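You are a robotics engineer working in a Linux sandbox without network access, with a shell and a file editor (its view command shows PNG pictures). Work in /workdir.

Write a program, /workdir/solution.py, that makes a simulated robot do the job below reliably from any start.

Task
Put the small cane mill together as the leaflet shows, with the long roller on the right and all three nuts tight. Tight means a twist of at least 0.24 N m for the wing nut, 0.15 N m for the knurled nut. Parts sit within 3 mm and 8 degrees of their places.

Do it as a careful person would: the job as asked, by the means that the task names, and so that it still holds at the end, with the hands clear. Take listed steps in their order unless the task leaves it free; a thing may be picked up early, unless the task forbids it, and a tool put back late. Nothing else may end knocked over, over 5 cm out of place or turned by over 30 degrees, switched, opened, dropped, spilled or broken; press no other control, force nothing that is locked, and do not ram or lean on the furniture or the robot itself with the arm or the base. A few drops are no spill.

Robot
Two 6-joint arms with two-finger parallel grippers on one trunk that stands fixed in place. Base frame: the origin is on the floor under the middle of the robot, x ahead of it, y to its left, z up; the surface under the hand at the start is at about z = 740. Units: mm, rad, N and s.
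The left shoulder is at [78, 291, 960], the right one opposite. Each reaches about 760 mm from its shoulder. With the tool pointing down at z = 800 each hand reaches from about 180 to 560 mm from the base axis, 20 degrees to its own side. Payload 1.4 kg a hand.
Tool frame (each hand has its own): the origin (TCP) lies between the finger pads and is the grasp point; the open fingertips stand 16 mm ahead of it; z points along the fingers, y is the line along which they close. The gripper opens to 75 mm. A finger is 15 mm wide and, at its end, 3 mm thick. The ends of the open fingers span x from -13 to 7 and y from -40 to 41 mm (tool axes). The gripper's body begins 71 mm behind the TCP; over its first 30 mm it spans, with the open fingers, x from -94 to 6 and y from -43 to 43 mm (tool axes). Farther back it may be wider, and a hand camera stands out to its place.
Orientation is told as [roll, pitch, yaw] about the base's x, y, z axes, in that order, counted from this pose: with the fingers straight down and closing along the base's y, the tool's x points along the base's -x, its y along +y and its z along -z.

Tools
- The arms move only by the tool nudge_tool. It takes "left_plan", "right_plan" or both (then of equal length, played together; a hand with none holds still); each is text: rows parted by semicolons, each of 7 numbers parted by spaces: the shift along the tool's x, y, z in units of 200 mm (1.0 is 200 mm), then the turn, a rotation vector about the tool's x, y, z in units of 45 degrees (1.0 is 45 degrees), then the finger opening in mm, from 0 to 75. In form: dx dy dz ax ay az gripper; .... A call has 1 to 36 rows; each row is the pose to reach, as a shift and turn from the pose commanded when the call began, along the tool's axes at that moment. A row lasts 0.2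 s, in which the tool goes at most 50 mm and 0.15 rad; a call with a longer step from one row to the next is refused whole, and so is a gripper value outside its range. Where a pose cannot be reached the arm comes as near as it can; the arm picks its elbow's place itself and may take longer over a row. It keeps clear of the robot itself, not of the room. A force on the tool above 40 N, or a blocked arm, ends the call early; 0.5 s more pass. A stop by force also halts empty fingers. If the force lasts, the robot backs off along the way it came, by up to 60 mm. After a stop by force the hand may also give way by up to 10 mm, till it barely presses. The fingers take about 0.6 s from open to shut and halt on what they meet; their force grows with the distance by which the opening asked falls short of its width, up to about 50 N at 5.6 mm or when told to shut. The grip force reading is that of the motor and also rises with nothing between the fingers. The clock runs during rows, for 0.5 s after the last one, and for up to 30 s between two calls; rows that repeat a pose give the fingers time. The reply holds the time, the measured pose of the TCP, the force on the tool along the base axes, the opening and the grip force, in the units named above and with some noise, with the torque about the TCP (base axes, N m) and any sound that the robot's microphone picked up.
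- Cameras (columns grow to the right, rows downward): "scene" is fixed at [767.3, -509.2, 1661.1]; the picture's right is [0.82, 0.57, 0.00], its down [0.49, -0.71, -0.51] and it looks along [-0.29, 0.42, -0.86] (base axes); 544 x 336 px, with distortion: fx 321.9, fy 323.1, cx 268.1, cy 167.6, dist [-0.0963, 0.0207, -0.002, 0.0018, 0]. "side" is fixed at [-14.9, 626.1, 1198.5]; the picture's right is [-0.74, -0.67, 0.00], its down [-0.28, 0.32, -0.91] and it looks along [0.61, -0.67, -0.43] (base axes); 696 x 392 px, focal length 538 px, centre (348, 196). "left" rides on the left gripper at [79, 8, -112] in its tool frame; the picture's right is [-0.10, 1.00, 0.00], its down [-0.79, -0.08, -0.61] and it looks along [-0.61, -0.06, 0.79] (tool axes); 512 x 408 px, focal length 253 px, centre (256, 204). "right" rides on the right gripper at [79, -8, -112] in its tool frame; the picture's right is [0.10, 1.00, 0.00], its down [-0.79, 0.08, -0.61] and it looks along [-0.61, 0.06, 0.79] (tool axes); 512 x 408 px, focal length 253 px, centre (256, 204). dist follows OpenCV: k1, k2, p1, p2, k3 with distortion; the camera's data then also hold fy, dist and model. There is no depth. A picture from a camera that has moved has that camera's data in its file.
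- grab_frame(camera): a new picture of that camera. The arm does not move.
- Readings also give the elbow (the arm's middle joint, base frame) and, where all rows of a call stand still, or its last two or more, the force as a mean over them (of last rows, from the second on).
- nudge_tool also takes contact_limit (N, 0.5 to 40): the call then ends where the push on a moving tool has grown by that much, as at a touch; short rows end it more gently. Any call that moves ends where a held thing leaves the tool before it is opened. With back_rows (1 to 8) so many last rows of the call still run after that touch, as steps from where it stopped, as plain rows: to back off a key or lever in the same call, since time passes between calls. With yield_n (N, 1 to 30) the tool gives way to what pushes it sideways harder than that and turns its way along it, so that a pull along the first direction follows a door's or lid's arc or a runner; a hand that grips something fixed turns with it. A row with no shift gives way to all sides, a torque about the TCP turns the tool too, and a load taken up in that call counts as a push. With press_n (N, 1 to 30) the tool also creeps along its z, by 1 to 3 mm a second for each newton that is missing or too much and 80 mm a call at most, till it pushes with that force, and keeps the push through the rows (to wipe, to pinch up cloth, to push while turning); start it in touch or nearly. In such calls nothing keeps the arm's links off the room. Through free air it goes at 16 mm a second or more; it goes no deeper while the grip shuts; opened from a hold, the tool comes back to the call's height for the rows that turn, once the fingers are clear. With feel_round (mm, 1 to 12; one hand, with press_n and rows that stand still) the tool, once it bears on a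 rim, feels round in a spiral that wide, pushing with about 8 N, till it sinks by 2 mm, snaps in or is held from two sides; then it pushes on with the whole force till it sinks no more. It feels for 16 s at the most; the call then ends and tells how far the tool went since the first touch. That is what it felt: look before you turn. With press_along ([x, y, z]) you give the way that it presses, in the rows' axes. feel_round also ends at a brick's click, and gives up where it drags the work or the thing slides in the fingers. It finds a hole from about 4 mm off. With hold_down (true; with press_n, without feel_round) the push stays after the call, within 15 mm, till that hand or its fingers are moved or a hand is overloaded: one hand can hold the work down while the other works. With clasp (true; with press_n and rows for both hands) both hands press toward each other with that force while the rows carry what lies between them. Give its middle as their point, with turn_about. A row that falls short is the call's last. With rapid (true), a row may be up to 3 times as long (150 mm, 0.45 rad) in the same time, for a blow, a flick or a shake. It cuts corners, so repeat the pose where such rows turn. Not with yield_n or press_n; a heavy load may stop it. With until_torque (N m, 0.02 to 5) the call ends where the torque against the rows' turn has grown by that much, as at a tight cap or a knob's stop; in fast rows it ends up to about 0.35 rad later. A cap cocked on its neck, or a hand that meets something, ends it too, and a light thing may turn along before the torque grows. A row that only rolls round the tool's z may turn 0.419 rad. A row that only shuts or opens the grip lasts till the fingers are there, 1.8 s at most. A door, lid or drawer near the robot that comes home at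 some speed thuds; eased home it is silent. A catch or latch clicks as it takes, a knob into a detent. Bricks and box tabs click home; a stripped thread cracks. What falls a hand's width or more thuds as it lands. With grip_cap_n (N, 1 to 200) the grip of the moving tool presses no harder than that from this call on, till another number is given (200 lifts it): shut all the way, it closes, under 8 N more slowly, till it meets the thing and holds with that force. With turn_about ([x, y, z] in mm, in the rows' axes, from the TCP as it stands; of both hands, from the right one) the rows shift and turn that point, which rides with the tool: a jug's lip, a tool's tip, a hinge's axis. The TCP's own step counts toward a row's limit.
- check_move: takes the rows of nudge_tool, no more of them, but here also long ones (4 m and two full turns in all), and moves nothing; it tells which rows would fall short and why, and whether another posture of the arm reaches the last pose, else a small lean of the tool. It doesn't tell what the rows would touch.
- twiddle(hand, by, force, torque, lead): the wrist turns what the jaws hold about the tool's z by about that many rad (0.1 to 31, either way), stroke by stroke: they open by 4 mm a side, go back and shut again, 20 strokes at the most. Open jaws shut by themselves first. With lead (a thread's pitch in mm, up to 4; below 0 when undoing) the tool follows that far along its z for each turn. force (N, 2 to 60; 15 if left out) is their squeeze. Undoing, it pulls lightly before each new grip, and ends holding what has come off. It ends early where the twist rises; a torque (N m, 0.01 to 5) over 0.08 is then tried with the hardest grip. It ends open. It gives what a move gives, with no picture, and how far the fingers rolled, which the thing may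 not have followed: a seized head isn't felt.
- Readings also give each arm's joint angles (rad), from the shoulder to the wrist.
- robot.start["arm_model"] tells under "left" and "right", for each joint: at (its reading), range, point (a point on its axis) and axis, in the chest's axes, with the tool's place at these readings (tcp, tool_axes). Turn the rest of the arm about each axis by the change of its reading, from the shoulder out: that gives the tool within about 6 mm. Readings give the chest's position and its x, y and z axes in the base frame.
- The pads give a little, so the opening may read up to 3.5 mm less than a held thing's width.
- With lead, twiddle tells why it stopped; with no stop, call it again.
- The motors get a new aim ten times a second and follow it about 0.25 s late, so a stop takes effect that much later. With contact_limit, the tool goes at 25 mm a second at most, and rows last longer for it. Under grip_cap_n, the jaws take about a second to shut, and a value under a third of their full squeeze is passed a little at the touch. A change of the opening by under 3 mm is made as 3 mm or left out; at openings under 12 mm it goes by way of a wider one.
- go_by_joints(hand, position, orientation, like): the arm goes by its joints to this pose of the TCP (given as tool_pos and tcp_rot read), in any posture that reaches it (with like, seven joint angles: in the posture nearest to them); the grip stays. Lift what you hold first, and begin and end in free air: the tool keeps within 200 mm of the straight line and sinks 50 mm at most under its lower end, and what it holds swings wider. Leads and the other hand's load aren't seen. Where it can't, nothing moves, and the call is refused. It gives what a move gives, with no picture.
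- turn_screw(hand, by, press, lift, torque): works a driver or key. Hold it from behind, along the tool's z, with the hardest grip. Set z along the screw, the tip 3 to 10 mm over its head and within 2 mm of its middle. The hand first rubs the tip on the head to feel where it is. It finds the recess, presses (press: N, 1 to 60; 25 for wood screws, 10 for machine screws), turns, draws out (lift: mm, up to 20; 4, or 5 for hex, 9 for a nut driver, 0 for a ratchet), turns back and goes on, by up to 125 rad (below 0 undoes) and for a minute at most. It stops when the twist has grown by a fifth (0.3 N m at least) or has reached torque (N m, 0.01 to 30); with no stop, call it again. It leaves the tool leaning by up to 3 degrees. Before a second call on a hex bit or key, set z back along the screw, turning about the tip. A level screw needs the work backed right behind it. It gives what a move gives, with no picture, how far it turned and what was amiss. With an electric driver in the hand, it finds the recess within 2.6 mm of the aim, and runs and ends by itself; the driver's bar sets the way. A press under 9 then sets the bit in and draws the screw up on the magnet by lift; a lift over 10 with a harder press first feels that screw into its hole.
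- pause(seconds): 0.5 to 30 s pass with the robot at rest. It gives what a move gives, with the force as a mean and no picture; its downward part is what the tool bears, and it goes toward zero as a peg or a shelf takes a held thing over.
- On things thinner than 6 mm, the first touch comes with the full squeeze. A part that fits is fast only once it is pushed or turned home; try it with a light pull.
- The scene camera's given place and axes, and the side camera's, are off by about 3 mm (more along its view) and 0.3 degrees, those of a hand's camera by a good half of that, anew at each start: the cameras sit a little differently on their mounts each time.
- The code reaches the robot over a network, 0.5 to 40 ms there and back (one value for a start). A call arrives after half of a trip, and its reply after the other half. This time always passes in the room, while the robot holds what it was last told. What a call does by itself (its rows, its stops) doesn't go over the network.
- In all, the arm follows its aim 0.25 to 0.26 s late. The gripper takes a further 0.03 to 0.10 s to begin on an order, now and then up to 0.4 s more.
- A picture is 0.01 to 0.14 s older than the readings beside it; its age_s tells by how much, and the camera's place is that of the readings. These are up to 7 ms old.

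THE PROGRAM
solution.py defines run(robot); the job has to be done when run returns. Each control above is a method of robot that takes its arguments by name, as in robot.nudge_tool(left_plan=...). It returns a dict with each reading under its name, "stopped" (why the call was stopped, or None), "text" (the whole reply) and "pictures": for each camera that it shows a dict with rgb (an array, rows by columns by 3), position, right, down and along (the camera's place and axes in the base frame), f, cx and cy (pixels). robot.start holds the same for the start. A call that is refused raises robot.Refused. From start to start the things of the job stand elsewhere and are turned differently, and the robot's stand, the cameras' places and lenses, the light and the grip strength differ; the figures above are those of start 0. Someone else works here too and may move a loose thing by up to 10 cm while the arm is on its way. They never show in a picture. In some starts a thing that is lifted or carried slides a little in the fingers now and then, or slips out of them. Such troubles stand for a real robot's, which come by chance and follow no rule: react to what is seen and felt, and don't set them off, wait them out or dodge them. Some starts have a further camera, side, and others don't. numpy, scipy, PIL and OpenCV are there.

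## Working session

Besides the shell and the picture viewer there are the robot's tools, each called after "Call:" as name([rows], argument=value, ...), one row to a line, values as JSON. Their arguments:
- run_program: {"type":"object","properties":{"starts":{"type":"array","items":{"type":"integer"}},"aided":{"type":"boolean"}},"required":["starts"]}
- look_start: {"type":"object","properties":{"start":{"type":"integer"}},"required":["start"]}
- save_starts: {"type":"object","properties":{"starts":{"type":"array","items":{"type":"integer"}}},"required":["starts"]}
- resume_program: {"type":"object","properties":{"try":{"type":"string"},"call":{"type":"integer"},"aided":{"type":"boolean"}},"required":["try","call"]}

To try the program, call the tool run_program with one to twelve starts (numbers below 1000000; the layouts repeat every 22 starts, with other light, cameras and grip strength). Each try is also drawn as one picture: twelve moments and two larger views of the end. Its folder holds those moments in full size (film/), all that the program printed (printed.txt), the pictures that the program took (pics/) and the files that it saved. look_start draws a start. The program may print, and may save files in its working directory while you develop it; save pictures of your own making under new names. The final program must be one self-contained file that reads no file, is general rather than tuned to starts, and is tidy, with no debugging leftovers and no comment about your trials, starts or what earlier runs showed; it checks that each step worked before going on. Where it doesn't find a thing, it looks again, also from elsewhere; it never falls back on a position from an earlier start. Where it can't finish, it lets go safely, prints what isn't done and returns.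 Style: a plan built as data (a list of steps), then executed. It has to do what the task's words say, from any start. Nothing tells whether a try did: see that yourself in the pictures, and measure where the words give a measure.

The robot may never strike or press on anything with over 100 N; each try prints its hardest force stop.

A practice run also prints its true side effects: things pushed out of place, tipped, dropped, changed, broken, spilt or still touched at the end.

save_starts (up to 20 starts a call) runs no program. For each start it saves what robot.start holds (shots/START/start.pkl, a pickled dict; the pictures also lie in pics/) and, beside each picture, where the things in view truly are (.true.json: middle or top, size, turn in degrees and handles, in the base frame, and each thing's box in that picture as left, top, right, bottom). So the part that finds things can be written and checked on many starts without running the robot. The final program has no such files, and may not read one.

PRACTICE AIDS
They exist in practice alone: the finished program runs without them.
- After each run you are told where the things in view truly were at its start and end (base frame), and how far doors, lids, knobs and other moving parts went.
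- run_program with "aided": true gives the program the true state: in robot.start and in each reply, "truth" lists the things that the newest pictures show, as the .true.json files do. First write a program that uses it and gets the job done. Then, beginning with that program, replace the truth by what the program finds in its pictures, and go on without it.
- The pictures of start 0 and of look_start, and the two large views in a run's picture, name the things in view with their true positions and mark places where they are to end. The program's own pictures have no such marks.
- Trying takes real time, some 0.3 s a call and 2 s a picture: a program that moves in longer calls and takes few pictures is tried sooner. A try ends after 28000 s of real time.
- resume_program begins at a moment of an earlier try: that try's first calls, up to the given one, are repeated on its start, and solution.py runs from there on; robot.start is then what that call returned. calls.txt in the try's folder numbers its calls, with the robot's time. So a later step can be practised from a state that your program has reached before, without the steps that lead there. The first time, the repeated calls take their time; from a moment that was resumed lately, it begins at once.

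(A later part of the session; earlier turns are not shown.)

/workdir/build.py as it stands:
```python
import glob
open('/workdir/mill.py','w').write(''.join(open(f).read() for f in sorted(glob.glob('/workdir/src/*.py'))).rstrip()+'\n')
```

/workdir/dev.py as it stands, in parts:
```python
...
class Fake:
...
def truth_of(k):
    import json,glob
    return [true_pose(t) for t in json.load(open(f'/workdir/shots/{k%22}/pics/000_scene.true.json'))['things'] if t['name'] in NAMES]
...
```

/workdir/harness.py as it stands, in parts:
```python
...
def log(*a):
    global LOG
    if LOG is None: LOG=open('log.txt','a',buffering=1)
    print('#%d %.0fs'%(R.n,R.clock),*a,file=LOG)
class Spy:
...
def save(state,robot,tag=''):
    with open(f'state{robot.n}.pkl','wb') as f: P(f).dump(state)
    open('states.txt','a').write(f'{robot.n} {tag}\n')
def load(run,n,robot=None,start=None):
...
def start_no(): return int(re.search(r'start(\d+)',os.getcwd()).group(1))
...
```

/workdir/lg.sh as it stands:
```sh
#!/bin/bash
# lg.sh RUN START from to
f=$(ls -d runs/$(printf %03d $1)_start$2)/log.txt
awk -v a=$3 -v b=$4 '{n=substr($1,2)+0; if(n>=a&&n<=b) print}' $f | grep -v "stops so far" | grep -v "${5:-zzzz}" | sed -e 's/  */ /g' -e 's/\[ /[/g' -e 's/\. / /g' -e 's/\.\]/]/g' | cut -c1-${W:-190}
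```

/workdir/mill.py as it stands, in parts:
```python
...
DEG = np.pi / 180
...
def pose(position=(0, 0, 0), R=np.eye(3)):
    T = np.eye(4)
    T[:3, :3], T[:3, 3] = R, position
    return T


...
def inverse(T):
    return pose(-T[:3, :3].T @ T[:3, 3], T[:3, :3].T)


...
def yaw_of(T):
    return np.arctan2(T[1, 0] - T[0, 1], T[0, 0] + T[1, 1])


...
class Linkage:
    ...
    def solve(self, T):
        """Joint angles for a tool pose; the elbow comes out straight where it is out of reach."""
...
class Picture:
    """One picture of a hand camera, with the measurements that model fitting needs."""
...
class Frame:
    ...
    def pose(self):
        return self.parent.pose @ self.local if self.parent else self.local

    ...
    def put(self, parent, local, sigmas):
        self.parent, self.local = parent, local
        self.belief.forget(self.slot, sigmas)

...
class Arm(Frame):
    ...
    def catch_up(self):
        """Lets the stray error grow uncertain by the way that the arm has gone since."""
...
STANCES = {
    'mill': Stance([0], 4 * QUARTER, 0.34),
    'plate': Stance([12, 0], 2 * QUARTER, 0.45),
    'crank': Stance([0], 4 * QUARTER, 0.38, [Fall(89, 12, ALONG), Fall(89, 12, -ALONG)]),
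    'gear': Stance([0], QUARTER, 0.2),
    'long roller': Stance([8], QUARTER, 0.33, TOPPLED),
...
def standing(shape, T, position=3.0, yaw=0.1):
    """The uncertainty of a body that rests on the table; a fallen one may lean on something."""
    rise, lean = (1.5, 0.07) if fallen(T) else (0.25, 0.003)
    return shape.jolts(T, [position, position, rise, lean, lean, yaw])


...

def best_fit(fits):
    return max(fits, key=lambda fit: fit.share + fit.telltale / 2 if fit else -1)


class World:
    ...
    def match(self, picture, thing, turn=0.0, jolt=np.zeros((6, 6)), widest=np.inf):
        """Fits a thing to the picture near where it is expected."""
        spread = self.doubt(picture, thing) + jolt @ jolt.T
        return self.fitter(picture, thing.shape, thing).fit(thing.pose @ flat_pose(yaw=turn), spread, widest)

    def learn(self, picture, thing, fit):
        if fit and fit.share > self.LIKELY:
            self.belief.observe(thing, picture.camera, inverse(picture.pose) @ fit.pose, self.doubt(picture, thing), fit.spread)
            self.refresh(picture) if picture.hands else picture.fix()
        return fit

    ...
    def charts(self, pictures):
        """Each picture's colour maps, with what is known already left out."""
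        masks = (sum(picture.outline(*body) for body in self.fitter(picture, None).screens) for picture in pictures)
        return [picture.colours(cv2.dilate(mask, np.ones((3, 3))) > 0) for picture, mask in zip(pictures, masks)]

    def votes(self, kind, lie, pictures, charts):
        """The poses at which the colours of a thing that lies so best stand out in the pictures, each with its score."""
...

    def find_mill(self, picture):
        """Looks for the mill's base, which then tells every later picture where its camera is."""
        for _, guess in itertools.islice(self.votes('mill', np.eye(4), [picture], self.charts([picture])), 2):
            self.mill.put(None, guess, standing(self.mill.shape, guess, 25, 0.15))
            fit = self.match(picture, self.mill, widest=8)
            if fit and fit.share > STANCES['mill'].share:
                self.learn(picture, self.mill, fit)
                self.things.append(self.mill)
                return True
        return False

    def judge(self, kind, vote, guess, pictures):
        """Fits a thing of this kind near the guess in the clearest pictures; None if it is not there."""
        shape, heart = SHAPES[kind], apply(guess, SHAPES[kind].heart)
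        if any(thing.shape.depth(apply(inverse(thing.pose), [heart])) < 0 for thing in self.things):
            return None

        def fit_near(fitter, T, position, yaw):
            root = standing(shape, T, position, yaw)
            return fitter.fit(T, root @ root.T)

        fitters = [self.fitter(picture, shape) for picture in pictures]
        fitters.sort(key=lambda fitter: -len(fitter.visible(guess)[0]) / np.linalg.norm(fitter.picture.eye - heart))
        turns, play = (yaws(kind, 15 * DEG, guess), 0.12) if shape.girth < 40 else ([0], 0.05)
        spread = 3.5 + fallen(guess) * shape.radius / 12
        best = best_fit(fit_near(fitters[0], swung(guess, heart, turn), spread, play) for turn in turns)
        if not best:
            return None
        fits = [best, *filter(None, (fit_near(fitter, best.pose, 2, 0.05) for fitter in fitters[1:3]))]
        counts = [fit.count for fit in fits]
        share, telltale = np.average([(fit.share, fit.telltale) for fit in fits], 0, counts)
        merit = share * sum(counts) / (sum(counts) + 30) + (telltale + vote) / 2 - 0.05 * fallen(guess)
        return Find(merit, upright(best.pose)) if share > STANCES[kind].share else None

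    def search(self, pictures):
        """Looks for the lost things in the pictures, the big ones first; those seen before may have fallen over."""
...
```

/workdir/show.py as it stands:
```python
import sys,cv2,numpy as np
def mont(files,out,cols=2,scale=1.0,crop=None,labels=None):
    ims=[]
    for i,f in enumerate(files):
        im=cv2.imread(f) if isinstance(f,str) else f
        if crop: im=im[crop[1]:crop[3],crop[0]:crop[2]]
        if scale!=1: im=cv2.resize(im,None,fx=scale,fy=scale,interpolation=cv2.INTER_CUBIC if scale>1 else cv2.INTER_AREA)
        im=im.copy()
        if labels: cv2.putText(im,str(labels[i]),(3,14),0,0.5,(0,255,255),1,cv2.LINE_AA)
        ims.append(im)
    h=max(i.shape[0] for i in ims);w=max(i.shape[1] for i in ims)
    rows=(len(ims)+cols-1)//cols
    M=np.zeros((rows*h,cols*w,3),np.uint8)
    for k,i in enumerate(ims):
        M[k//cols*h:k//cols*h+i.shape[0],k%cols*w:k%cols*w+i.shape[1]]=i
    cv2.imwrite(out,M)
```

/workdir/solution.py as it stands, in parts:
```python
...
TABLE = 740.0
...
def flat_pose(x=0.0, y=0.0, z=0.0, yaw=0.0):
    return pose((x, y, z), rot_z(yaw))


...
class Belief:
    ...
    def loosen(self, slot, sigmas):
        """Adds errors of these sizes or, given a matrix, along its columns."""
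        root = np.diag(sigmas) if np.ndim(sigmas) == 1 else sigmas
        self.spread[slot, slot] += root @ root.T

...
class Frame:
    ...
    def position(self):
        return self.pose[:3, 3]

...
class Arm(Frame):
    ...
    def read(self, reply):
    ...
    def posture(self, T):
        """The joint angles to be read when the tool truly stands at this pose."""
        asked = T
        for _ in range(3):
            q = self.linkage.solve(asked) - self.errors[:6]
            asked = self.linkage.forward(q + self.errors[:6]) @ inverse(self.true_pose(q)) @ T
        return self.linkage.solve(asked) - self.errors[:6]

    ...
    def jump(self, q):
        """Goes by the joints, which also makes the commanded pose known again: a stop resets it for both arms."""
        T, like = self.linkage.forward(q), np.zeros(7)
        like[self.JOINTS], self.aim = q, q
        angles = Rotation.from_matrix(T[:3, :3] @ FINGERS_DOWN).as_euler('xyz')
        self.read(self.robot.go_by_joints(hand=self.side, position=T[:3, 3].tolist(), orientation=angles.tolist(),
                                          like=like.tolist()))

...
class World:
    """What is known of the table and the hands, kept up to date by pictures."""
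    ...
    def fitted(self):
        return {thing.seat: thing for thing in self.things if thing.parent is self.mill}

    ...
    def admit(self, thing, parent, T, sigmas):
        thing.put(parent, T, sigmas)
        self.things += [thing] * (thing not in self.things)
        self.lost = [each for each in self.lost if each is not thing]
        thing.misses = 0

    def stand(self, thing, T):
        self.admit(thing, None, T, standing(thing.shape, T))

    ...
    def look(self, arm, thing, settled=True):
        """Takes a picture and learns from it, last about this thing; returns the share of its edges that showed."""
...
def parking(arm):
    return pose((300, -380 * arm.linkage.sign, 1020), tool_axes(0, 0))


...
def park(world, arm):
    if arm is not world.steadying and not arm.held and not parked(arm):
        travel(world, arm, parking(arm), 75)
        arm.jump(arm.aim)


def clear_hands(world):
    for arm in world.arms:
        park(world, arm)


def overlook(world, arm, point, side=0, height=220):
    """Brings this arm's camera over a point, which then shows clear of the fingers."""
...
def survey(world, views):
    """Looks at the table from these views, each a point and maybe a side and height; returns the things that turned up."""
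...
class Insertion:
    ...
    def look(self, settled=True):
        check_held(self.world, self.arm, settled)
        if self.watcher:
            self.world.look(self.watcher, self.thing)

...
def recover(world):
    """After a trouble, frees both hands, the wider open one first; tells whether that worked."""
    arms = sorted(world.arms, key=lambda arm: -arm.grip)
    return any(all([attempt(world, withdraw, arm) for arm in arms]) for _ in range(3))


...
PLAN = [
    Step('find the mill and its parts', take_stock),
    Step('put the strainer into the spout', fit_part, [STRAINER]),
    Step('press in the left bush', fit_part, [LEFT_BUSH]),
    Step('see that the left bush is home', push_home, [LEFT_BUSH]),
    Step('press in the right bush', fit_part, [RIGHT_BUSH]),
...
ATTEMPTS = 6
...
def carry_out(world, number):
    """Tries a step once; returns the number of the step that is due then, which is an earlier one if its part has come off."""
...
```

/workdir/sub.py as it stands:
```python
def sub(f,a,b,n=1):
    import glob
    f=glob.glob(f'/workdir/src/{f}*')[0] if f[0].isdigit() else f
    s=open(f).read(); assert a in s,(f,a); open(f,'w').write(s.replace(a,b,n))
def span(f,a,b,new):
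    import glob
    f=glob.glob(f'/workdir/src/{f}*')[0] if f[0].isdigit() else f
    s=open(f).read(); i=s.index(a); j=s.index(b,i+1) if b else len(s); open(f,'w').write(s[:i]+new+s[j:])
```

```bash
cd /workdir && cat > probe11.py <<'E'
import sys; sys.path.insert(0,'/workdir')
from harness import *
import harness
def rebuild(robot,upto,lost_at):
    s0=pickle.load(open(f'/workdir/shots/{start_no()%22}/start.pkl','rb')); now=robot.start
    robot.start=dict(now,pictures=s0['pictures'],**{k:s0[k] for k in s0 if k.startswith(('left_','right_'))})
    seats=[s.details[0] for s in PLAN if s.action is fit_part]
    w=World(robot,[s.kind for s in seats]); robot.start=now
    for a in w.arms: a.read(now); a.grip=a.opening; a.aim=a.seen_at=a.q
    for a in w.arms: a.jump(a.q)
    parts,w.lost=w.lost,[]
    for a in w.arms: a.jump(a.posture(parking(a)))
    survey(w,[(470,-90),(470,90)])
    for k,T in truth_of(start_no()):
        if k in('rest','block'): w.stand(getattr(w,k),T); w.belief.loosen(getattr(w,k).slot,[6,6,0,0,0,0])
    for i,(seat,t) in enumerate(zip(seats,parts)):
        if i<upto:
            t.seat=seat; w.admit(t,w.mill,flat_pose(*seat.place[:2],seat.tight or seat.place[2],seat.yaw or 0),[0.6,0.6,0.6,.004,.05 if t.kind=='crank' else .004,0.06])
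        else:
            t.local=flat_pose(*lost_at,TABLE); w.lost.append(t)
    for seat,t in w.fitted.items():
        if t.kind in('wing nut','crank'):
            a=w.arms[int(t.position[1]<0)]; park(w,a.partner); overlook(w,a,t.position,0,130); w.look(a,t,False); w.look(a,t)
    for t in w.things: t.misses=0
    clear_hands(w)
    return w
def run(robot):
    harness.R=robot=Spy(robot,835)
    w=rebuild(robot,11,(345,-300)); save((w,19),robot,'rebuilt')
    k=19; tries=Counter()
    while k<len(PLAN):
        log('=====',k,PLAN[k].name); tries[k]+=1
        if tries[k]>ATTEMPTS: print(k,'FAILED'); recover(w); break
        k=mill.carry_out(w,k); save((w,k),robot,'')
E
cp probe11.py solution.py
```

```text
(no output)
```

Call:
resume_program(try="072_start62", call=835, aided=true)

```text
start 62: the program ran to its end; ended at 2350 s after 583 calls; force stops 0; side effects: none; picture: runs/073_start62/film.png
truly, at the start (base frame, mm): brass bush middle [540.0, 104.0, 750.0], turned -67.0 degrees; short roller middle [623.0, 198.0, 799.0], turned -78.0 degrees; mill gear middle [668.0, -198.0, 749.0], turned -66.0 degrees; brass bush middle [455.0, 203.0, 750.0], turned -99.0 degrees; long roller middle [639.0, 128.0, 811.0], turned -78.0 degrees; mill gear middle [673.0, -300.0, 749.0], turned -108.0 degrees; bridge plate middle [349.0, 103.0, 757.0], turned -72.0 degrees; mill crank middle [554.0, -306.0, 770.0], turned -106.0 degrees; drain strainer middle [477.0, 138.0, 755.0], turned -54.0 degrees; wing nut middle [385.0, -171.0, 750.0], turned -29.0 degrees; wing nut middle [359.0, -271.0, 750.0], turned -9.0 degrees; knurled nut middle [422.0, -259.0, 747.0], turned -86.0 degrees; bridge rest middle [349.0, 103.0, 746.0], turned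 -72.0 degrees; drilled block middle [631.0, 163.0, 751.0], turned -78.0 degrees
truly, at the end (base frame, mm): brass bush middle [535.0, -74.0, 791.0], turned -52.0 degrees; short roller middle [535.0, -26.0, 838.0], turned -120.0 degrees; mill gear middle [536.0, -74.0, 879.0], turned -46.0 degrees; brass bush middle [534.0, -26.0, 791.0], turned -86.0 degrees; long roller middle [535.0, -74.0, 851.0], turned -136.0 degrees; mill gear middle [535.0, -26.0, 880.0], turned -29.0 degrees; bridge plate middle [534.0, -51.0, 863.0], turned -90.0 degrees; mill crank middle [574.0, -37.0, 914.0], turned 44.0 degrees; drain strainer middle [476.0, -50.0, 795.0], turned -75.0 degrees; wing nut middle [535.0, 35.0, 879.0], turned -19.0 degrees; wing nut middle [535.0, -135.0, 879.0], turned 12.0 degrees; knurled nut middle [407.0, -296.0, 747.0], turned 91.0 degrees; bridge rest middle [349.0, 103.0, 746.0], turned -72.0 degrees
  the knurled nut does not show in the fingers
  the crank is not in its seat
  the crank is nowhere to be seen
  the crank is nowhere to be seen
  the crank is nowhere to be seen
  the crank is nowhere to be seen
  the crank is nowhere to be seen
  the crank is nowhere to be seen
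18 FAILED
```

```bash
cd /workdir && cp old/mill072.py solution.py; W=230 ./lg.sh 73 62 835 1100 | grep -v "ease\|glide" | head -150
```

```text
#842 1590s shoot right fing 0.86 fing 0.94
#844 1594s travel r [300 -380 1020] miss [2 -0 1] cpu 0.3 sim 4
#848 1599s shoot left fing 0.60 fing 0.90 mill 0.33
#848 1599s still lost []
#850 1603s travel l [300 380 1020] miss [2 -1 1] cpu 0.3 sim 4
#854 1608s look r wing nut uns OK 0.53/102 mill 0.56 [-0.1 85.3 128.7] lean 0.0 yaw 13 
#855 1608s look r wing nut OK 0.52/102 mill 0.55 [-0.1 85.2 128.7] lean 0.0 yaw 13 
#857 1613s travel r [300 -380 1020] miss [0 -0 1] cpu 0.2 sim 5
#861 1618s look l wing nut uns OK 0.47/85 mill 0.47 [-0.3 -85.3 128.8] lean 0.0 yaw -19 
#862 1618s look l wing nut OK 0.47/84 mill 0.47 [-0.3 -85.4 128.9] lean 0.1 yaw -19 
#864 1623s travel l [300 380 1020] miss [2 3 1] cpu 0.2 sim 5
#868 1629s look r crank uns NO 0.18/211 mill 0.50 [0 -23.9 149.4] lean 7.2 yaw 45 
#869 1629s look r crank NO 0.13/260 mill 0.51 [0 -23.9 149.4] lean 7.2 yaw 45 
#871 1634s travel r [300 -380 1020] miss [1 -1 1] cpu 0.2 sim 5
#872 1635s ===== 19 put the knurled nut on
#875 1637s shoot right fing 0.98 fing 0.75 mill 0.51 rest 0.64 bloc 0.78 plat 0.65 wing 0.39
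#875 1637s found knurled nut [294 -280 745] yaw 91 lean 177 dir -134 off 129 
#875 1637s still lost []
#878 1642s shoot right fing 0.98 fing 0.97 mill 0.60
#881 1646s shoot right fing 0.98 fing 0.93 mill 0.64 rest 0.62 bloc 0.82 plat 0.75 wing 0.52
#884 1651s shoot right fing 0.76 fing 0.95 mill 0.38 rest 0.44 bloc 0.66
#884 1651s found knurled nut [295 -280 745] yaw 66 lean 179 dir 33 off 129 
#884 1651s still lost []
#886 1656s travel r [292 -283 814] miss [-1 0 0] cpu 0.8 sim 4
#887 1656s look r knurled nut uns OK 0.75/196 mill 0.44 [241 228.7 13.5] lean 178.5 yaw -87 
#887 1656s TAKE knurled nut right cost 3.0 at [294 -281 754] head 40 tilt -29 goal [431 -300 756] lean 179>104 tilt 46 width 25
#889 1663s travel r [300 -276 783] miss [2 -0 0] cpu 1.0 sim 8
#890 1663s look r knurled nut OK 0.75/148 mill 0.00 [241.1 228.8 13.7] lean 178.8 yaw -90 
#893 1668s look r knurled nut OK 0.70/148 mill 0.00 [241.1 228.8 13.8] lean 178.9 yaw -80 
#895 1671s look r knurled nut OK 0.69/154 mill 0.00 [241.1 228.7 13.8] lean 179.0 yaw -72 
#896 1672s set_grip r 0.0 moved [0.1 0.1 0.1] F [-0.6 -0.2 -0.3] open 24.1
#897 1672s look r knurled nut OK 0.72/132 mill 0.00 [241.1 228.7 13.9] lean 179.1 yaw -79 | err [-1.9 -4.9 14.2] tilt 180 yaw 142.0
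#898 1675s lift r 35.0 moved [2.9 0.8 32.1] F [0.3 0 -1.9] open 24.1
#899 1675s look r knurled nut uns OK 0.73/131 mill 0.00 [238.2 227.8 45.8] lean 179.0 yaw -110 | err [-1 -4.1 14.1] tilt 179 yaw 142.0
#901 1684s travel r [432 -300 789] miss [-4 -0 -4] cpu 1.3 sim 9
#902 1684s look r knurled nut uns OK 0.65/134 mill 0.52 [107.6 246.8 37.8] lean 105.6 yaw -134 | err [-7.7 -4.8 17.7] tilt 106 yaw 93.0
#904 1689s dip r 4.6 moved [0.1 -0.9 0.2] F [-3.5 1.1 4.8] open 24.1
#906 1694s lift r 34.1 moved [2.3 0.4 36.8] F [0.5 -0.1 0.5] open 42.0
#909 1699s shoot right fing 0.98 fing 0.71 mill 0.51 shor 0.86 long 0.55 plat 0.59 gear 0.38 gear 0.27 cran 0.12
#909 1699s found knurled nut [415 -299 749] yaw -0 lean 0 dir 0 off 41 | err [0.1 -4.2 0 ] tilt 0 yaw 95.0
#909 1699s still lost []
#912 1704s shoot right fing 0.98 fing 0.97 mill 0.64 plat 0.79 wing 0.51
#915 1709s shoot right fing 0.98 fing 0.85 mill 0.43 shor 0.95 long 0.92 gear 0.44 gear 0.28
#918 1714s shoot right fing 0.90 fing 0.91 mill 0.39 shor 0.49 long 0.58 plat 0.44 wing 0.40 gear 0.26 gear 0.32 cran 0.34
#918 1714s found knurled nut [414 -299 749] yaw 2 lean 0 dir 0 off 41 | err [-0.7 -4 -0 ] tilt 0 yaw 95.0
#918 1714s still lost []
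#920 1720s travel r [405 -299 813] miss [-1 -3 1] cpu 1.0 sim 6
#921 1720s look r knurled nut uns OK 0.79/138 mill 0.50 [121.9 248.2 0.1] lean 0.1 yaw 178 | err [-1.4 -5.4 -0 ] tilt 0 yaw 95.0
#921 1720s TAKE knurled nut right cost 1.2 at [414 -300 740] head -2 tilt 40 goal [537 -29 909] lean 0>0 tilt 40 width 25
#923 1723s travel r [405 -300 783] miss [-6 -1 -4] cpu 1.1 sim 3
#924 1723s look r knurled nut OK 0.83/138 mill 0.52 [122.4 247.4 0.2] lean 0.1 yaw 178 | err [-2.8 -4.9 0.1] tilt 0 yaw 95.0
#927 1727s look r knurled nut OK 0.82/143 mill 0.48 [122.4 247.2 -0.4] lean 0.2 yaw 177 | err [-2.8 -5 -0.2] tilt 0 yaw 95.0
#929 1730s look r knurled nut OK 0.84/143 mill 0.49 [122.6 247 -0.6] lean 0.3 yaw 175 | err [-3.2 -5.1 -0.3] tilt 0 yaw 95.0
#930 1732s set_grip r 0.0 moved [0 0.1 0 ] F [0.4 -0.1 0.5] open 24.1
#931 1732s look r knurled nut OK 0.80/109 mill 0.52 [122.8 246.9 -0.7] lean 0.4 yaw 175 | err [-3.4 -4.1 -0.4] tilt 0 yaw 95.0
#932 1735s lift r 35.0 moved [0.2 -0.2 35.8] F [-0.1 -0.1 0.5] open 24.1
#933 1735s look r knurled nut uns OK 0.84/107 mill 0.52 [122.7 246.6 35.6] lean 0.7 yaw 175 | err [-3 -3.9 0 ] tilt 0 yaw 95.0
#935 1742s travel r [532 -37 958] miss [-1 -3 -5] cpu 1.0 sim 7
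#936 1742s look r knurled nut uns OK 0.81/107 mill 0.00 [0.7 -19 195.7] lean 2.2 yaw -122 | err [-0.5 -5.9 5.1] tilt 2 yaw 158.0
#940 1751s look r knurled nut OK 0.82/75 mill 0.00 [-0 -19.7 187.3] lean 0.4 yaw -120 | err [1.2 -10.1 6.6] tilt 1 yaw 160.0
#941 1751s look l knurled nut OK 0.32/73 mill 0.41 [-2.5 -25 182.2] lean 0.6 yaw -121 | err [3.5 -4.8 1.6] tilt 1 yaw 160.0
#942 1754s miss 0.27
#943 1754s look r knurled nut NO None mill 0.00 [0.5 -26.3 178.7] lean 0.4 yaw -121 | err [1.7 -2.7 2.1] tilt 0 yaw 161.0
#944 1754s look r knurled nut uns NO None mill 0.00 [0.7 -26.7 178.6] lean 0.4 yaw -121 | err [1.5 -2.3 2 ] tilt 0 yaw 161.0
#944 1754s TROUBLE the knurled nut does not show in the fingers @ check_held < look < aim < run < fit_part
#947 1761s travel l [300 380 1020] miss [2 1 -1] cpu 0.3 sim 5
#950 1766s lift r 45.0 moved [-0.7 -1.1 43.6] F [-0.4 -0.2 -0.3] open 23.8
#952 1773s travel r [398 -300 783] miss [-5 2 -3] cpu 0.9 sim 7
#953 1773s look r knurled nut uns OK 0.84/107 mill 0.50 [130.9 243.1 21.3] lean 0.6 yaw 176 | err [0.2 -4.2 -0 ] tilt 1 yaw 97.0
#955 1778s dip r 7.1 moved [-1.6 -0.2 -2.7] F [-3.8 0 7.1] open 23.8
#957 1782s lift r 28.5 moved [0.7 0.4 29.7] F [-1.3 0.5 -1.2] open 41.7
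#958 1782s look r knurled nut uns OK 0.81/145 mill 0.52 [129.3 246.8 -1 ] lean 0.1 yaw 173 | err [-1.5 -3.9 -0.4] tilt 0 yaw 91.0
#960 1788s travel r [300 -380 1020] miss [-0 0 -1] cpu 0.7 sim 6
#961 1788s REVISIT crank 10
#964 1794s look l crank NO 0.10/260 mill 0.43 [-0 -23.5 149.7] lean 7.3 yaw 61 | err [-0.1 42.8 14.1] tilt 7 yaw 44.0
#965 1794s look l crank uns NO 0.11/260 mill 0.42 [-0 -23.5 149.7] lean 7.3 yaw 61 | err [-0.1 42.8 14.1] tilt 7 yaw 44.0
#967 1800s travel l [300 380 1020] miss [1 2 1] cpu 0.2 sim 6
#971 1805s look r crank NO 0.14/260 mill 0.50 [0 -23.5 149.7] lean 7.2 yaw 61 | err [-0.1 42.8 14.1] tilt 7 yaw 44.0
#972 1805s look r crank uns NO 0.10/260 mill 0.48 [0 -23.5 149.7] lean 7.2 yaw 61 | err [-0.1 42.9 14.1] tilt 7 yaw 44.0
#972 1805s REVISITED crank lost
#972 1805s REVISIT wing nut 3
#974 1810s travel r [300 -380 1020] miss [0 -2 1] cpu 0.2 sim 5
#978 1817s look l wing nut OK 0.39/85 mill 0.48 [-0.2 85.3 128.9] lean 0.1 yaw 13 | err [1.3 -3.9 1 ] tilt 0 yaw 12.0
#978 1817s REVISITED wing nut kept
#978 1817s REVISIT strainer 3
#981 1819s look l strainer NO None mill 0.40 [-58.8 2.5 38.5] lean 0.1 yaw -1 | err [118.6 -6 -1.6] tilt 0 yaw -75.0
#982 1819s look l strainer uns NO None mill 0.41 [-58.8 2.5 38.5] lean 0.1 yaw -1 | err [118.6 -6 -1.6] tilt 0 yaw -75.0
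#984 1826s travel l [300 380 1020] miss [1 3 0] cpu 0.4 sim 6
#988 1831s look r strainer NO None mill 0.51 [-58.8 2.5 38.5] lean 0.1 yaw -1 | err [118.6 -6.1 -1.6] tilt 0 yaw -75.0
#989 1831s look r strainer uns NO None mill 0.50 [-58.8 2.5 38.5] lean 0.1 yaw -1 | err [118.6 -6.1 -1.6] tilt 0 yaw -75.0
#989 1831s REVISITED strainer kept
#991 1837s travel r [300 -380 1020] miss [-0 -1 1] cpu 0.4 sim 6
#992 1838s ===== 18 put the crank on
#995 1842s shoot right fing 0.85 fing 0.88 mill 0.50 rest 0.65 shor 0.69 long 0.35 plat 0.62 wing 0.37 gear 0.32 gear 0.34
#995 1842s still lost ['crank']
#998 1844s shoot right fing 0.64 fing 0.96 mill 0.49 rest 0.63 bloc 0.85 shor 0.70 long 0.44 plat 0.61 wing 0.35 gear 0.37 gear 0.30
#1001 1846s shoot right fing 0.97 fing 0.66 mill 0.54 rest 0.73 bloc 0.78 shor 0.87 long 0.64 plat 0.62 wing 0.46 wing 0.48 gear 0.34 gear 0.35
#1004 1849s shoot right fing 0.64 fing 0.96 mill 0.50 rest 0.67 bloc 0.81 shor 0.75 long 0.35 plat 0.64 wing 0.47 wing 0.40 gear 0.36 gear 0.36
#1004 1849s still lost ['crank']
#1007 1852s shoot right fing 0.85 fing 0.97 mill 0.50 rest 0.64 bloc 0.84 shor 0.69 long 0.34 plat 0.57 wing 0.37 gear 0.36 gear 0.30
#1010 1856s shoot right fing 0.98 fing 0.85 mill 0.49 shor 0.87 long 0.94 plat 0.60 wing 0.33 gear 0.36 gear 0.33 knur 0.85
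#1013 1858s shoot right fing 0.98 fing 0.85 mill 0.56 shor 0.63 plat 0.61 wing 0.49 gear 0.41
#1015 1862s travel r [300 -380 1020] miss [2 0 1] cpu 0.3 sim 4
#1019 1867s shoot left fing 0.56 fing 0.93 mill 0.50 rest 0.63 bloc 0.73 long 0.52 plat 0.54 wing 0.26 gear 0.22 gear 0.30 knur 0.80
#1022 1870s shoot left fing 0.95 fing 0.98 mill 0.41 rest 0.69 bloc 0.77 long 0.67 plat 0.53 wing 0.27 gear 0.34
#1025 1873s shoot left fing 0.93 fing 0.98 mill 0.43 bloc 0.79 long 0.34 plat 0.53 wing 0.41 gear 0.34
#1025 1873s still lost ['crank']
#1027 1877s travel l [300 380 1020] miss [2 2 0] cpu 0.3 sim 4
#1031 1881s shoot right fing 0.79 fing 0.93 mill 0.50 rest 0.60 bloc 0.85 shor 0.85 long 0.57 plat 0.24 knur 0.84
#1034 1885s shoot right fing 0.89 fing 0.86 mill 0.49 rest 0.69 bloc 0.83 shor 0.68 long 0.37 plat 0.63 wing 0.30 gear 0.34 gear 0.32
#1037 1889s shoot right fing 0.98 fing 0.94 mill 0.60
#1040 1892s shoot right fing 0.98 fing 0.97 mill 0.53 knur 0.83
#1042 1894s travel r [300 -380 1020] miss [1 -2 -0] cpu 0.3 sim 2
#1046 1899s shoot left fing 0.94 fing 0.97 mill 0.44 rest 0.69 bloc 0.62 shor 0.69 long 0.69 plat 0.17
#1049 1902s shoot left fing 0.68 fing 0.91 mill 0.48 bloc 0.80 shor 0.72 long 0.45 plat 0.55 wing 0.44 wing 0.40 gear 0.30 gear 0.30
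#1052 1906s shoot left fing 0.96 fing 0.98 mill 0.52 bloc 0.81
#1055 1910s shoot left fing 0.96 fing 0.97 mill 0.52 rest 0.71 bloc 0.83
#1055 1910s still lost ['crank']
#1055 1910s TROUBLE the crank is nowhere to be seen @ find < fetch < fit_part
#1058 1914s travel l [300 380 1020] miss [1 0 -0] cpu 0.3 sim 2
#1059 1914s ===== 18 put the crank on
#1062 1919s shoot right fing 0.83 fing 0.89 mill 0.50 rest 0.66 shor 0.69 long 0.36 plat 0.60 wing 0.37 gear 0.31 gear 0.33
#1062 1919s still lost ['crank']
#1065 1921s shoot right fing 0.70 fing 0.96 mill 0.47 rest 0.64 bloc 0.86 shor 0.70 long 0.37 plat 0.61 wing 0.37 gear 0.35 gear 0.30
#1068 1924s shoot right fing 0.97 fing 0.68 mill 0.56 rest 0.64 bloc 0.76 shor 0.86 long 0.76 plat 0.62 wing 0.40 wing 0.42 gear 0.31 gear 0.35
#1071 1926s shoot right fing 0.64 fing 0.96 mill 0.50 rest 0.69 bloc 0.84 shor 0.75 long 0.35 plat 0.63 wing 0.50 wing 0.39 gear 0.40 gear 0.35
#1071 1926s still lost ['crank']
#1074 1928s shoot right fing 0.79 fing 0.97 mill 0.48 rest 0.66 bloc 0.85 shor 0.71 long 0.39 plat 0.59 wing 0.36 gear 0.37 gear 0.31
#1077 1932s shoot right fing 0.98 fing 0.84 mill 0.50 shor 0.75 long 0.89 plat 0.65 wing 0.32 gear 0.35 gear 0.30 knur 0.82
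#1080 1935s shoot right fing 0.98 fing 0.84 mill 0.56 shor 0.63 plat 0.64 wing 0.50 gear 0.41
#1082 1939s travel r [300 -380 1020] miss [1 -1 1] cpu 0.3 sim 4
#1086 1944s shoot left fing 0.57 fing 0.95 mill 0.50 rest 0.64 bloc 0.75 long 0.51 plat 0.54 wing 0.27 gear 0.24 gear 0.29 knur 0.77
#1089 1947s shoot left fing 0.96 fing 0.98 mill 0.43 rest 0.68 bloc 0.76 long 0.66 plat 0.55 wing 0.35 gear 0.35
#1092 1950s shoot left fing 0.93 fing 0.98 mill 0.44 bloc 0.81 long 0.40 plat 0.57 wing 0.39 gear 0.36
#1092 1950s still lost ['crank']
#1094 1954s travel l [300 380 1020] miss [2 -0 1] cpu 0.2 sim 4
#1098 1958s shoot right fing 0.81 fing 0.94 mill 0.44 rest 0.61 bloc 0.81 shor 0.87 long 0.63 plat 0.26 gear 0.11 gear 0.09 knur 0.85
```

```bash
cd /workdir && python3 - <<'E'
from sub import *
span('60','    def find_mill','    def judge','''    def find_mill(self, picture):
        """Looks for the mill's base, either way round; it then tells every later picture where its camera is."""
        def fit_from(guess):
            self.mill.put(None, guess, standing(self.mill.shape, guess, 25, 0.15))
            return self.match(picture, self.mill, widest=8)

        for _, guess in itertools.islice(self.votes('mill', np.eye(4), [picture], self.charts([picture])), 2):
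            fit = fit_from(max(guess, guess @ flat_pose(yaw=np.pi), key=lambda T: quality(fit_from(T))))
            if fit and fit.share > STANCES['mill'].share:
                self.learn(picture, self.mill, fit)
                self.things.append(self.mill)
                return True
        return False

''')
sub('60','''def best_fit(fits):
    return max(fits, key=lambda fit: fit.share + fit.telltale / 2 if fit else -1)
''','''def quality(fit):
    return fit.share + fit.telltale / 2 if fit else -1


def best_fit(fits):
    return max(fits, key=quality)
''')
E
python3 build.py; ls runs/072_start56/pics | head; cat runs/072_start56/pics/001_right.json 2>/dev/null | head -c 600; head -12 runs/072_start56/calls.txt
```

```text
000_left.json
000_left.png
000_right.json
000_right.png
000_scene.json
000_scene.png
000_side.json
000_side.png
006_right.json
006_right.png
1 1.2 s go_by_joints
2 2.1 s go_by_joints
3 2.3 s check_move
4 6.3 s nudge_tool
5 6.3 s grab_frame
6 6.9 s check_move
7 10.1 s nudge_tool
8 10.1 s grab_frame
9 10.5 s check_move
10 12.6 s nudge_tool
11 12.7 s grab_frame
12 13.0 s check_move
```

```bash
cd /workdir && cat runs/072_start56/pics/006_right.json; echo; cat > fm1.py <<'E'
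from dev import *
import glob,json,re
D=sorted(glob.glob('runs/06[69]_start*')+glob.glob('runs/072_start*')+glob.glob('runs/05[34]_start*')+glob.glob('runs/06[02]_start*'))
for d in D[int(sys.argv[1])::2]:
    fs=sorted(f for f in glob.glob(d+'/pics/*_right.png') if '000_' not in f)
    if not fs: continue
    f=fs[0]; j=json.load(open(f[:-3]+'json')); s=int(re.search(r'start(\d+)',d).group(1))
    w=World(Fake(pickle.load(open(f'shots/{s%22}/start.pkl','rb'))),[])
    cam=pose(j['position'],Rotation.from_matrix(np.transpose([j['right'],j['down'],j['along']])).as_matrix())
    a=w.right; a.q=a.aim=a.linkage.solve(cam@inverse(a.camera.local)); a.catch_up()
    p=Picture(dict(j,rgb=cv2.imread(f)[:,:,::-1]),a.camera); S=[]; m=w.match
    def mm(*x,**k): r=m(*x,**k); S.append(r and round(r.share,2)); return r
    w.match=mm; t=time.process_time(); ok=w.find_mill(p)
    print(d[5:],os.path.basename(f),ok,S,w.mill.position.round(0),'yaw %.0f'%(yaw_of(w.mill.pose)/DEG),'%.1fs'%(time.process_time()-t),flush=True)
E
(python3 fm1.py 0 > /tmp/k0.txt 2>&1 & python3 fm1.py 1 > /tmp/k1.txt 2>&1; wait); cat /tmp/k0.txt /tmp/k1.txt | sed 's/np.float64//g'
```

```text
{"position": [330.5, -162.7, 1064.6], "right": [-0.5398, 0.8417, -0.0056], "down": [0.6103, 0.396, 0.6861], "along": [0.5797, 0.367, -0.7275], "f": 253.1, "cx": 256.0, "cy": 204.0, "age_s": 0.032}
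Traceback (most recent call last):
  File "/workdir/fm1.py", line 13, in <module>
    w.match=mm; t=time.process_time(); ok=w.find_mill(p)
                                          ~~~~~~~~~~~^^^
  File "/workdir/mill.py", line 1300, in find_mill
    for _, guess in itertools.islice(self.votes('mill', np.eye(4), [picture], self.charts([picture])), 2):
                                                                              ~~~~~~~~~~~^^^^^^^^^^^
  File "/workdir/mill.py", line 1262, in charts
    return [picture.colours(cv2.dilate(mask, np.ones((3, 3))) > 0) for picture, mask in zip(pictures, masks)]
            ~~~~~~~~~~~~~~~^^^^^^^^^^^^^^^^^^^^^^^^^^^^^^^^^^^^^^^
  File "/workdir/mill.py", line 561, in colours
    red, blue, light = np.moveaxis(tints - np.median(tints[row, column][~hidden[row, column]], 0), 2, 0)
                                                                         ~~~~~~^^^^^^^^^^^^^
IndexError: index 14 is out of bounds for axis 0 with size 4
Traceback (most recent call last):
  File "/workdir/fm1.py", line 13, in <module>
    w.match=mm; t=time.process_time(); ok=w.find_mill(p)
                                          ~~~~~~~~~~~^^^
  File "/workdir/mill.py", line 1300, in find_mill
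    for _, guess in itertools.islice(self.votes('mill', np.eye(4), [picture], self.charts([picture])), 2):
                                                                              ~~~~~~~~~~~^^^^^^^^^^^
  File "/workdir/mill.py", line 1262, in charts
    return [picture.colours(cv2.dilate(mask, np.ones((3, 3))) > 0) for picture, mask in zip(pictures, masks)]
            ~~~~~~~~~~~~~~~^^^^^^^^^^^^^^^^^^^^^^^^^^^^^^^^^^^^^^^
  File "/workdir/mill.py", line 561, in colours
    red, blue, light = np.moveaxis(tints - np.median(tints[row, column][~hidden[row, column]], 0), 2, 0)
                                                                         ~~~~~~^^^^^^^^^^^^^
IndexError: index 93 is out of bounds for axis 0 with size 4
```

```bash
cd /workdir && sed -i "s/a.camera); S=\[\]/a.camera); w.refresh(p); S=[]/" fm1.py && (python3 fm1.py 0 > /tmp/k0.txt 2>&1 & python3 fm1.py 1 > /tmp/k1.txt 2>&1; wait); cat /tmp/k0.txt /tmp/k1.txt | sed 's/np.float64//g'
```

```text
053_start14 006_right.png True [(0.54), (0.34), (0.54)] [525. -44. 740.] yaw 1 0.3s
053_start16 006_right.png True [(0.48), (0.36), (0.48)] [533. -46. 740.] yaw -3 0.2s
054_start18 006_right.png True [(0.62), (0.45), (0.62)] [539. -53. 740.] yaw -5 0.3s
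060_start2 1025_right.png True [(0.62), (0.47), (0.62)] [530. -44. 740.] yaw -1 0.2s
062_start41 006_right.png True [(0.63), (0.47), (0.63)] [534. -47. 740.] yaw -0 0.2s
062_start43 006_right.png True [(0.65), (0.44), (0.65)] [528. -38. 740.] yaw 4 0.3s
066_start45 006_right.png True [(0.65), (0.49), (0.65)] [541. -55. 740.] yaw -2 0.2s
066_start47 006_right.png True [(0.59), (0.42), (0.59)] [529. -37. 740.] yaw 1 0.2s
066_start49 006_right.png True [(0.53), (0.35), (0.53)] [535. -49. 740.] yaw -3 0.2s
069_start51 006_right.png True [(0.62), (0.47), (0.62)] [537. -52. 740.] yaw -1 0.2s
069_start53 006_right.png True [(0.7), (0.5), (0.7)] [536. -50. 740.] yaw 1 0.2s
069_start55 006_right.png True [(0.64), (0.46), (0.64)] [537. -55. 740.] yaw -3 0.2s
072_start57 006_right.png True [(0.63), (0.47), (0.63)] [536. -52. 740.] yaw -4 0.2s
072_start59 006_right.png True [(0.64), (0.46), (0.64)] [537. -48. 740.] yaw 0 0.2s
072_start61 006_right.png True [(0.57), (0.42), (0.57)] [537. -47. 740.] yaw -0 0.2s
072_start63 006_right.png True [(0.54), (0.39), (0.54)] [535. -43. 740.] yaw -1 0.2s
072_start65 006_right.png True [(0.62), (0.41), (0.62)] [527. -40. 740.] yaw 2 0.3s
072_start67 006_right.png True [(0.55), (0.39), (0.55)] [542. -60. 740.] yaw -2 0.3s
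053_start15 006_right.png True [(0.64), (0.45), (0.64)] [535. -50. 740.] yaw 0 0.2s
053_start17 006_right.png True [(0.54), (0.4), (0.54)] [537. -51. 740.] yaw -1 0.2s
054_start20 006_right.png True [(0.7), (0.52), (0.7)] [534. -48. 740.] yaw -1 0.3s
062_start40 006_right.png True [(0.53), (0.38), (0.53)] [538. -55. 740.] yaw -4 0.2s
062_start42 006_right.png True [(0.69), (0.51), (0.69)] [535. -48. 740.] yaw -0 0.3s
066_start44 006_right.png True [(0.61), (0.41), (0.61)] [527. -45. 740.] yaw -0 0.3s
066_start46 006_right.png True [(0.62), (0.43), (0.62)] [526. -46. 740.] yaw -2 0.2s
066_start48 006_right.png True [(0.56), (0.38), (0.56)] [531. -50. 740.] yaw -1 0.3s
069_start50 006_right.png True [(0.71), (0.6), (0.71)] [ 536. -143.  740.] yaw 2 0.2s
069_start52 006_right.png True [(0.7), (0.51), (0.7)] [539. -53. 740.] yaw -0 0.2s
069_start54 006_right.png True [(0.57), (0.41), (0.57)] [526. -42. 740.] yaw 0 0.2s
072_start56 006_right.png True [(0.53), (0.37), (0.53)] [531. -51. 740.] yaw -1 0.2s
072_start58 006_right.png True [(0.58), (0.39), (0.58)] [525. -45. 740.] yaw 1 0.3s
072_start60 006_right.png True [(0.71), (0.51), (0.71)] [533. -49. 740.] yaw -3 0.2s
072_start62 006_right.png True [(0.66), (0.48), (0.66)] [539. -55. 740.] yaw -5 0.2s
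072_start64 006_right.png True [(0.67), (0.49), (0.67)] [536. -46. 740.] yaw -1 0.2s
072_start66 006_right.png True [(0.64), (0.37), (0.64)] [522. -42. 740.] yaw -0 0.2s
```

```bash
cd /workdir && python3 build.py && grep -n "def quality" -A8 mill.py && cp probe11.py solution.py
```

```text
1102:def quality(fit):
1103-    return fit.share + fit.telltale / 2 if fit else -1
1104-
1105-
1106-def best_fit(fits):
1107-    return max(fits, key=quality)
1108-
1109-
1110-class World:
```

Call:
resume_program(try="072_start62", call=835, aided=true)

```text
start 62: the program ran to its end; ended at 2269 s after 336 calls; force stops 0; side effects: none; picture: runs/074_start62/film.png
truly, at the start (base frame, mm): brass bush middle [540.0, 104.0, 750.0], turned -67.0 degrees; short roller middle [623.0, 198.0, 799.0], turned -78.0 degrees; mill gear middle [668.0, -198.0, 749.0], turned -66.0 degrees; brass bush middle [455.0, 203.0, 750.0], turned -99.0 degrees; long roller middle [639.0, 128.0, 811.0], turned -78.0 degrees; mill gear middle [673.0, -300.0, 749.0], turned -108.0 degrees; bridge plate middle [349.0, 103.0, 757.0], turned -72.0 degrees; mill crank middle [554.0, -306.0, 770.0], turned -106.0 degrees; drain strainer middle [477.0, 138.0, 755.0], turned -54.0 degrees; wing nut middle [385.0, -171.0, 750.0], turned -29.0 degrees; wing nut middle [359.0, -271.0, 750.0], turned -9.0 degrees; knurled nut middle [422.0, -259.0, 747.0], turned -86.0 degrees; bridge rest middle [349.0, 103.0, 746.0], turned -72.0 degrees; drilled block middle [631.0, 163.0, 751.0], turned -78.0 degrees
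truly, at the end (base frame, mm): short roller middle [535.0, -26.0, 838.0], turned -101.0 degrees; mill gear middle [534.0, -75.0, 879.0], turned -77.0 degrees; brass bush middle [534.0, -26.0, 791.0], turned -86.0 degrees; long roller middle [535.0, -74.0, 850.0], turned -166.0 degrees; mill gear middle [535.0, -26.0, 880.0], turned -3.0 degrees; bridge plate middle [534.0, -51.0, 863.0], turned -90.0 degrees; mill crank middle [584.0, -61.0, 919.0], turned 16.0 degrees; drain strainer middle [476.0, -50.0, 795.0], turned -75.0 degrees; wing nut middle [535.0, 35.0, 879.0], turned -19.0 degrees; wing nut middle [535.0, -135.0, 879.0], turned 13.0 degrees; knurled nut middle [535.0, -74.0, 910.0], turned 28.0 degrees; bridge rest middle [349.0, 103.0, 746.0], turned -72.0 degrees
```

```bash
cd /workdir && cp mill.py solution.py; W=200 ./lg.sh 74 62 835 1300 | grep -v "ease\|glide\|shoot\|travel" | cut -c1-170 | awk 'NR<=62 || /=====|TROUBLE|crank/' | head -100
```

```text
#848 1599s still lost []
#851 1601s look l wing nut uns OK 0.42/87 mill 0.57 [0 85.5 128.6] lean 0.0 yaw -19 
#852 1601s look l wing nut OK 0.43/83 mill 0.58 [0 85.5 128.6] lean 0.0 yaw -19 
#858 1612s look r wing nut uns OK 0.47/95 mill 0.63 [-0.1 -85.4 128.4] lean 0.0 yaw 12 
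#859 1612s look r wing nut OK 0.48/95 mill 0.65 [-0 -85.4 128.4] lean 0.1 yaw 12 
#862 1614s look r crank uns OK 0.57/236 mill 0.63 [0.4 -24.6 149.9] lean 6.7 yaw 44 
#863 1614s look r crank OK 0.59/236 mill 0.63 [0.4 -24.6 149.9] lean 6.7 yaw 44 
#866 1620s ===== 19 put the knurled nut on
#869 1622s found knurled nut [296 -279 745] yaw 47 lean 177 dir -157 off 127 
#869 1622s still lost []
#878 1636s found knurled nut [295 -279 745] yaw 5 lean 179 dir 3 off 128 
#878 1636s still lost []
#881 1640s look r knurled nut uns OK 0.77/193 mill 0.50 [-240.6 -227.8 13.8] lean 178.8 yaw 160 
#881 1640s TAKE knurled nut right cost 3.1 at [295 -279 754] head 59 tilt -29 goal [382 -124 756] lean 179>104 tilt 46 width 25
#884 1648s look r knurled nut OK 0.72/157 mill 0.00 [-240.8 -227.9 14.1] lean 178.9 yaw 143 
#887 1653s look r knurled nut OK 0.67/148 mill 0.00 [-240.8 -228 14.1] lean 178.9 yaw 152 
#889 1656s look r knurled nut OK 0.66/148 mill 0.00 [-240.8 -228 14.2] lean 179.0 yaw 156 
#890 1658s set_grip r 0.0 moved [0.2 -0.1 0.1] F [-1.6 1 0.1] open 23.8
#891 1658s look r knurled nut OK 0.64/132 mill 0.00 [-240.9 -228 14.2] lean 179.0 yaw 154 | err [-0.2 -3.4 14.4] tilt 179 yaw 142.0
#892 1660s lift r 35.0 moved [0.6 0.5 30.8] F [-0.5 -1.4 -2.2] open 23.8
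#893 1660s look r knurled nut uns OK 0.64/134 mill 0.00 [-240.4 -227.4 45 ] lean 179.3 yaw 156 | err [0.3 -2.9 14.2] tilt 179 yaw 142.0
#896 1668s look r knurled nut uns OK 0.68/133 mill 0.51 [-159.1 -78.9 34.5] lean 105.4 yaw 88 | err [-7.7 -6.5 16.4] tilt 105 yaw 120.0
#898 1673s dip r 5.8 moved [-0.4 0 -1 ] F [-2.2 -1.1 7.4] open 23.0
#900 1677s lift r 33.0 moved [1.5 -0.4 34.3] F [-1.1 0.8 -1.5] open 42.0
#903 1683s found knurled nut [387 -121 753] yaw 31 lean 89 dir 31 off 140 | err [-5.3 -5.4 12.5] tilt 90 yaw 120.0
#903 1683s still lost []
#912 1698s found knurled nut [387 -121 753] yaw 31 lean 89 dir 31 off 140 | err [-5.3 -5.6 12.6] tilt 90 yaw 120.0
#912 1698s still lost []
#915 1703s look r knurled nut uns OK 0.76/184 mill 0.55 [-157 -74.3 12.6] lean 90.9 yaw 31 | err [-5.7 -5.9 12.7] tilt 90 yaw 120.0
#915 1703s TAKE knurled nut right cost 0.0 at [379 -126 753] head 30 tilt 24 goal [336 -128 753] lean 91>90 tilt 25 width 25
#918 1716s look r knurled nut OK 0.77/205 mill 0.49 [-157.3 -74.3 12.9] lean 90.9 yaw 31 | err [-6 -6 12.9] tilt 90 yaw 120.0
#921 1721s look r knurled nut OK 0.70/220 mill 0.49 [-157 -74.1 12.6] lean 91.0 yaw 32 | err [-5.9 -5.8 12.6] tilt 90 yaw 120.0
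#923 1724s look r knurled nut OK 0.70/220 mill 0.48 [-157 -74.2 12.7] lean 91.1 yaw 32 | err [-5.9 -5.8 12.7] tilt 90 yaw 120.0
#924 1725s set_grip r 0.0 moved [0.1 0.1 0.1] F [-0.9 -1.2 -0.4] open 23.0
#925 1725s look r knurled nut OK 0.67/186 mill 0.45 [-157 -74.2 12.7] lean 91.2 yaw 32 | err [-6 -5.8 12.7] tilt 90 yaw 120.0
#926 1728s lift r 35.0 moved [-1.6 -1.2 32.5] F [-1.1 -1.1 -2.5] open 23.0
#927 1728s look r knurled nut uns OK 0.69/188 mill 0.54 [-158.8 -75.2 45.6] lean 91.3 yaw 32 | err [-5.8 -5.9 13.6] tilt 90 yaw 120.0
#930 1732s look r knurled nut uns OK 0.75/186 mill 0.56 [-205.7 -81.4 35.2] lean 91.7 yaw 59 | err [-4.7 -7.9 14.2] tilt 90 yaw 149.0
#932 1737s dip r 7.7 moved [-1.2 -0.9 -2.5] F [-2.6 -0.5 6.4] open 23.0
#934 1742s lift r 34.6 moved [0.1 -0.4 34.7] F [3 0.6 -0.6] open 40.9
#937 1746s found knurled nut [339 -120 753] yaw 59 lean 90 dir 59 off 158 | err [-3.8 -8.8 12.6] tilt 90 yaw 150.0
#937 1746s still lost []
#946 1760s found knurled nut [339 -120 753] yaw 61 lean 89 dir 61 off 158 | err [-3.5 -8.7 12.5] tilt 90 yaw 150.0
#946 1760s still lost []
#949 1765s look r knurled nut uns OK 0.65/173 mill 0.60 [-202 -76.1 12.7] lean 90.1 yaw 62 | err [-3.9 -8.7 12.6] tilt 90 yaw 150.0
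#949 1765s TAKE knurled nut right cost 3.5 at [334 -128 753] head 61 tilt -15 goal [387 -122 743] lean 90>25 tilt 50 width 25
#952 1778s look r knurled nut OK 0.51/147 mill 0.61 [-201.1 -74.7 10.8] lean 89.8 yaw 61 | err [-3.3 -7.6 10.9] tilt 90 yaw 150.0
#955 1783s look r knurled nut OK 0.51/169 mill 0.57 [-201.1 -74.6 10.8] lean 89.9 yaw 61 | err [-3.4 -7.5 10.9] tilt 90 yaw 150.0
#957 1786s look r knurled nut OK 0.50/168 mill 0.55 [-201.1 -74.6 10.8] lean 90.0 yaw 61 | err [-3.3 -7.5 10.8] tilt 90 yaw 150.0
#958 1787s set_grip r 0.0 moved [0 0.1 -0 ] F [-4.2 -3.2 0.3] open 23.0
#959 1787s look r knurled nut OK 0.47/143 mill 0.56 [-201 -74.6 10.7] lean 90.0 yaw 61 | err [-3.3 -7.5 10.8] tilt 90 yaw 150.0
#960 1790s lift r 35.0 moved [-0.6 0.2 30.2] F [2.9 3.1 -2.8] open 23.0
#961 1790s look r knurled nut uns OK 0.53/143 mill 0.57 [-200.7 -74.7 40.8] lean 90.2 yaw 61 | err [-3.1 -6.6 10.8] tilt 90 yaw 150.0
#964 1797s look r knurled nut uns OK 0.52/147 mill 0.51 [-154.6 -70.8 22.6] lean 26.6 yaw 31 | err [-2.9 -3.6 5.7] tilt 27 yaw 120.0
#966 1802s dip r 4.2 moved [-0.1 0.6 0.2] F [-4.6 -1.4 7.3] open 23.0
#968 1806s lift r 30.9 moved [1.8 1 32.7] F [0.8 0.3 -0.3] open 40.9
#971 1812s found knurled nut [380 -126 749] yaw 1 lean 0 dir 0 off 139 | err [0.5 -2.4 -0 ] tilt 0 yaw 119.0
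#971 1812s still lost []
#980 1827s found knurled nut [381 -126 749] yaw 1 lean 0 dir 0 off 139 | err [0.6 -2.4 0 ] tilt 0 yaw 119.0
#980 1827s still lost []
#983 1832s look r knurled nut uns OK 0.86/130 mill 0.55 [-155.6 -75 0 ] lean 0.4 yaw -0 | err [0.3 -2.8 0 ] tilt 0 yaw 119.0
#983 1832s TAKE knurled nut right cost 0.3 at [380 -127 740] head 30 tilt 35 goal [536 -76 909] lean 0>0 tilt 35 width 25
#1017 1876s ===== 20 hold the crank and tighten the knurled nut
#1023 1886s look l crank OK 0.60/260 mill 0.00 [0.1 -24.9 150.8] lean 7.3 yaw 44 | err [-0.7 -4.3 15.1] tilt 7 yaw 44.0
#1026 1892s look l crank OK 0.71/250 mill 0.00 [0 -25.1 150.7] lean 7.4 yaw 44 | err [-0.7 -4.6 15 ] tilt 7 yaw 44.0
#1154 2246s ===== 21 turn the crank as the leaflet shows it
#1159 2250s look r crank OK 0.53/260 mill 0.69 [0 -25.2 149.7] lean 0.6 yaw 43 | err [1.7 -2.9 1.1] tilt 0 yaw 43.0
#1166 2260s look r crank OK 0.65/260 mill 0.65 [-0 -25.3 149.7] lean 0.2 yaw 16 | err [1.6 -2.2 1.1] tilt 0 yaw 16.0
#1168 2263s ===== 22 see that every part is still in its seat
#1168 2263s ===== 23 take the hands away
```

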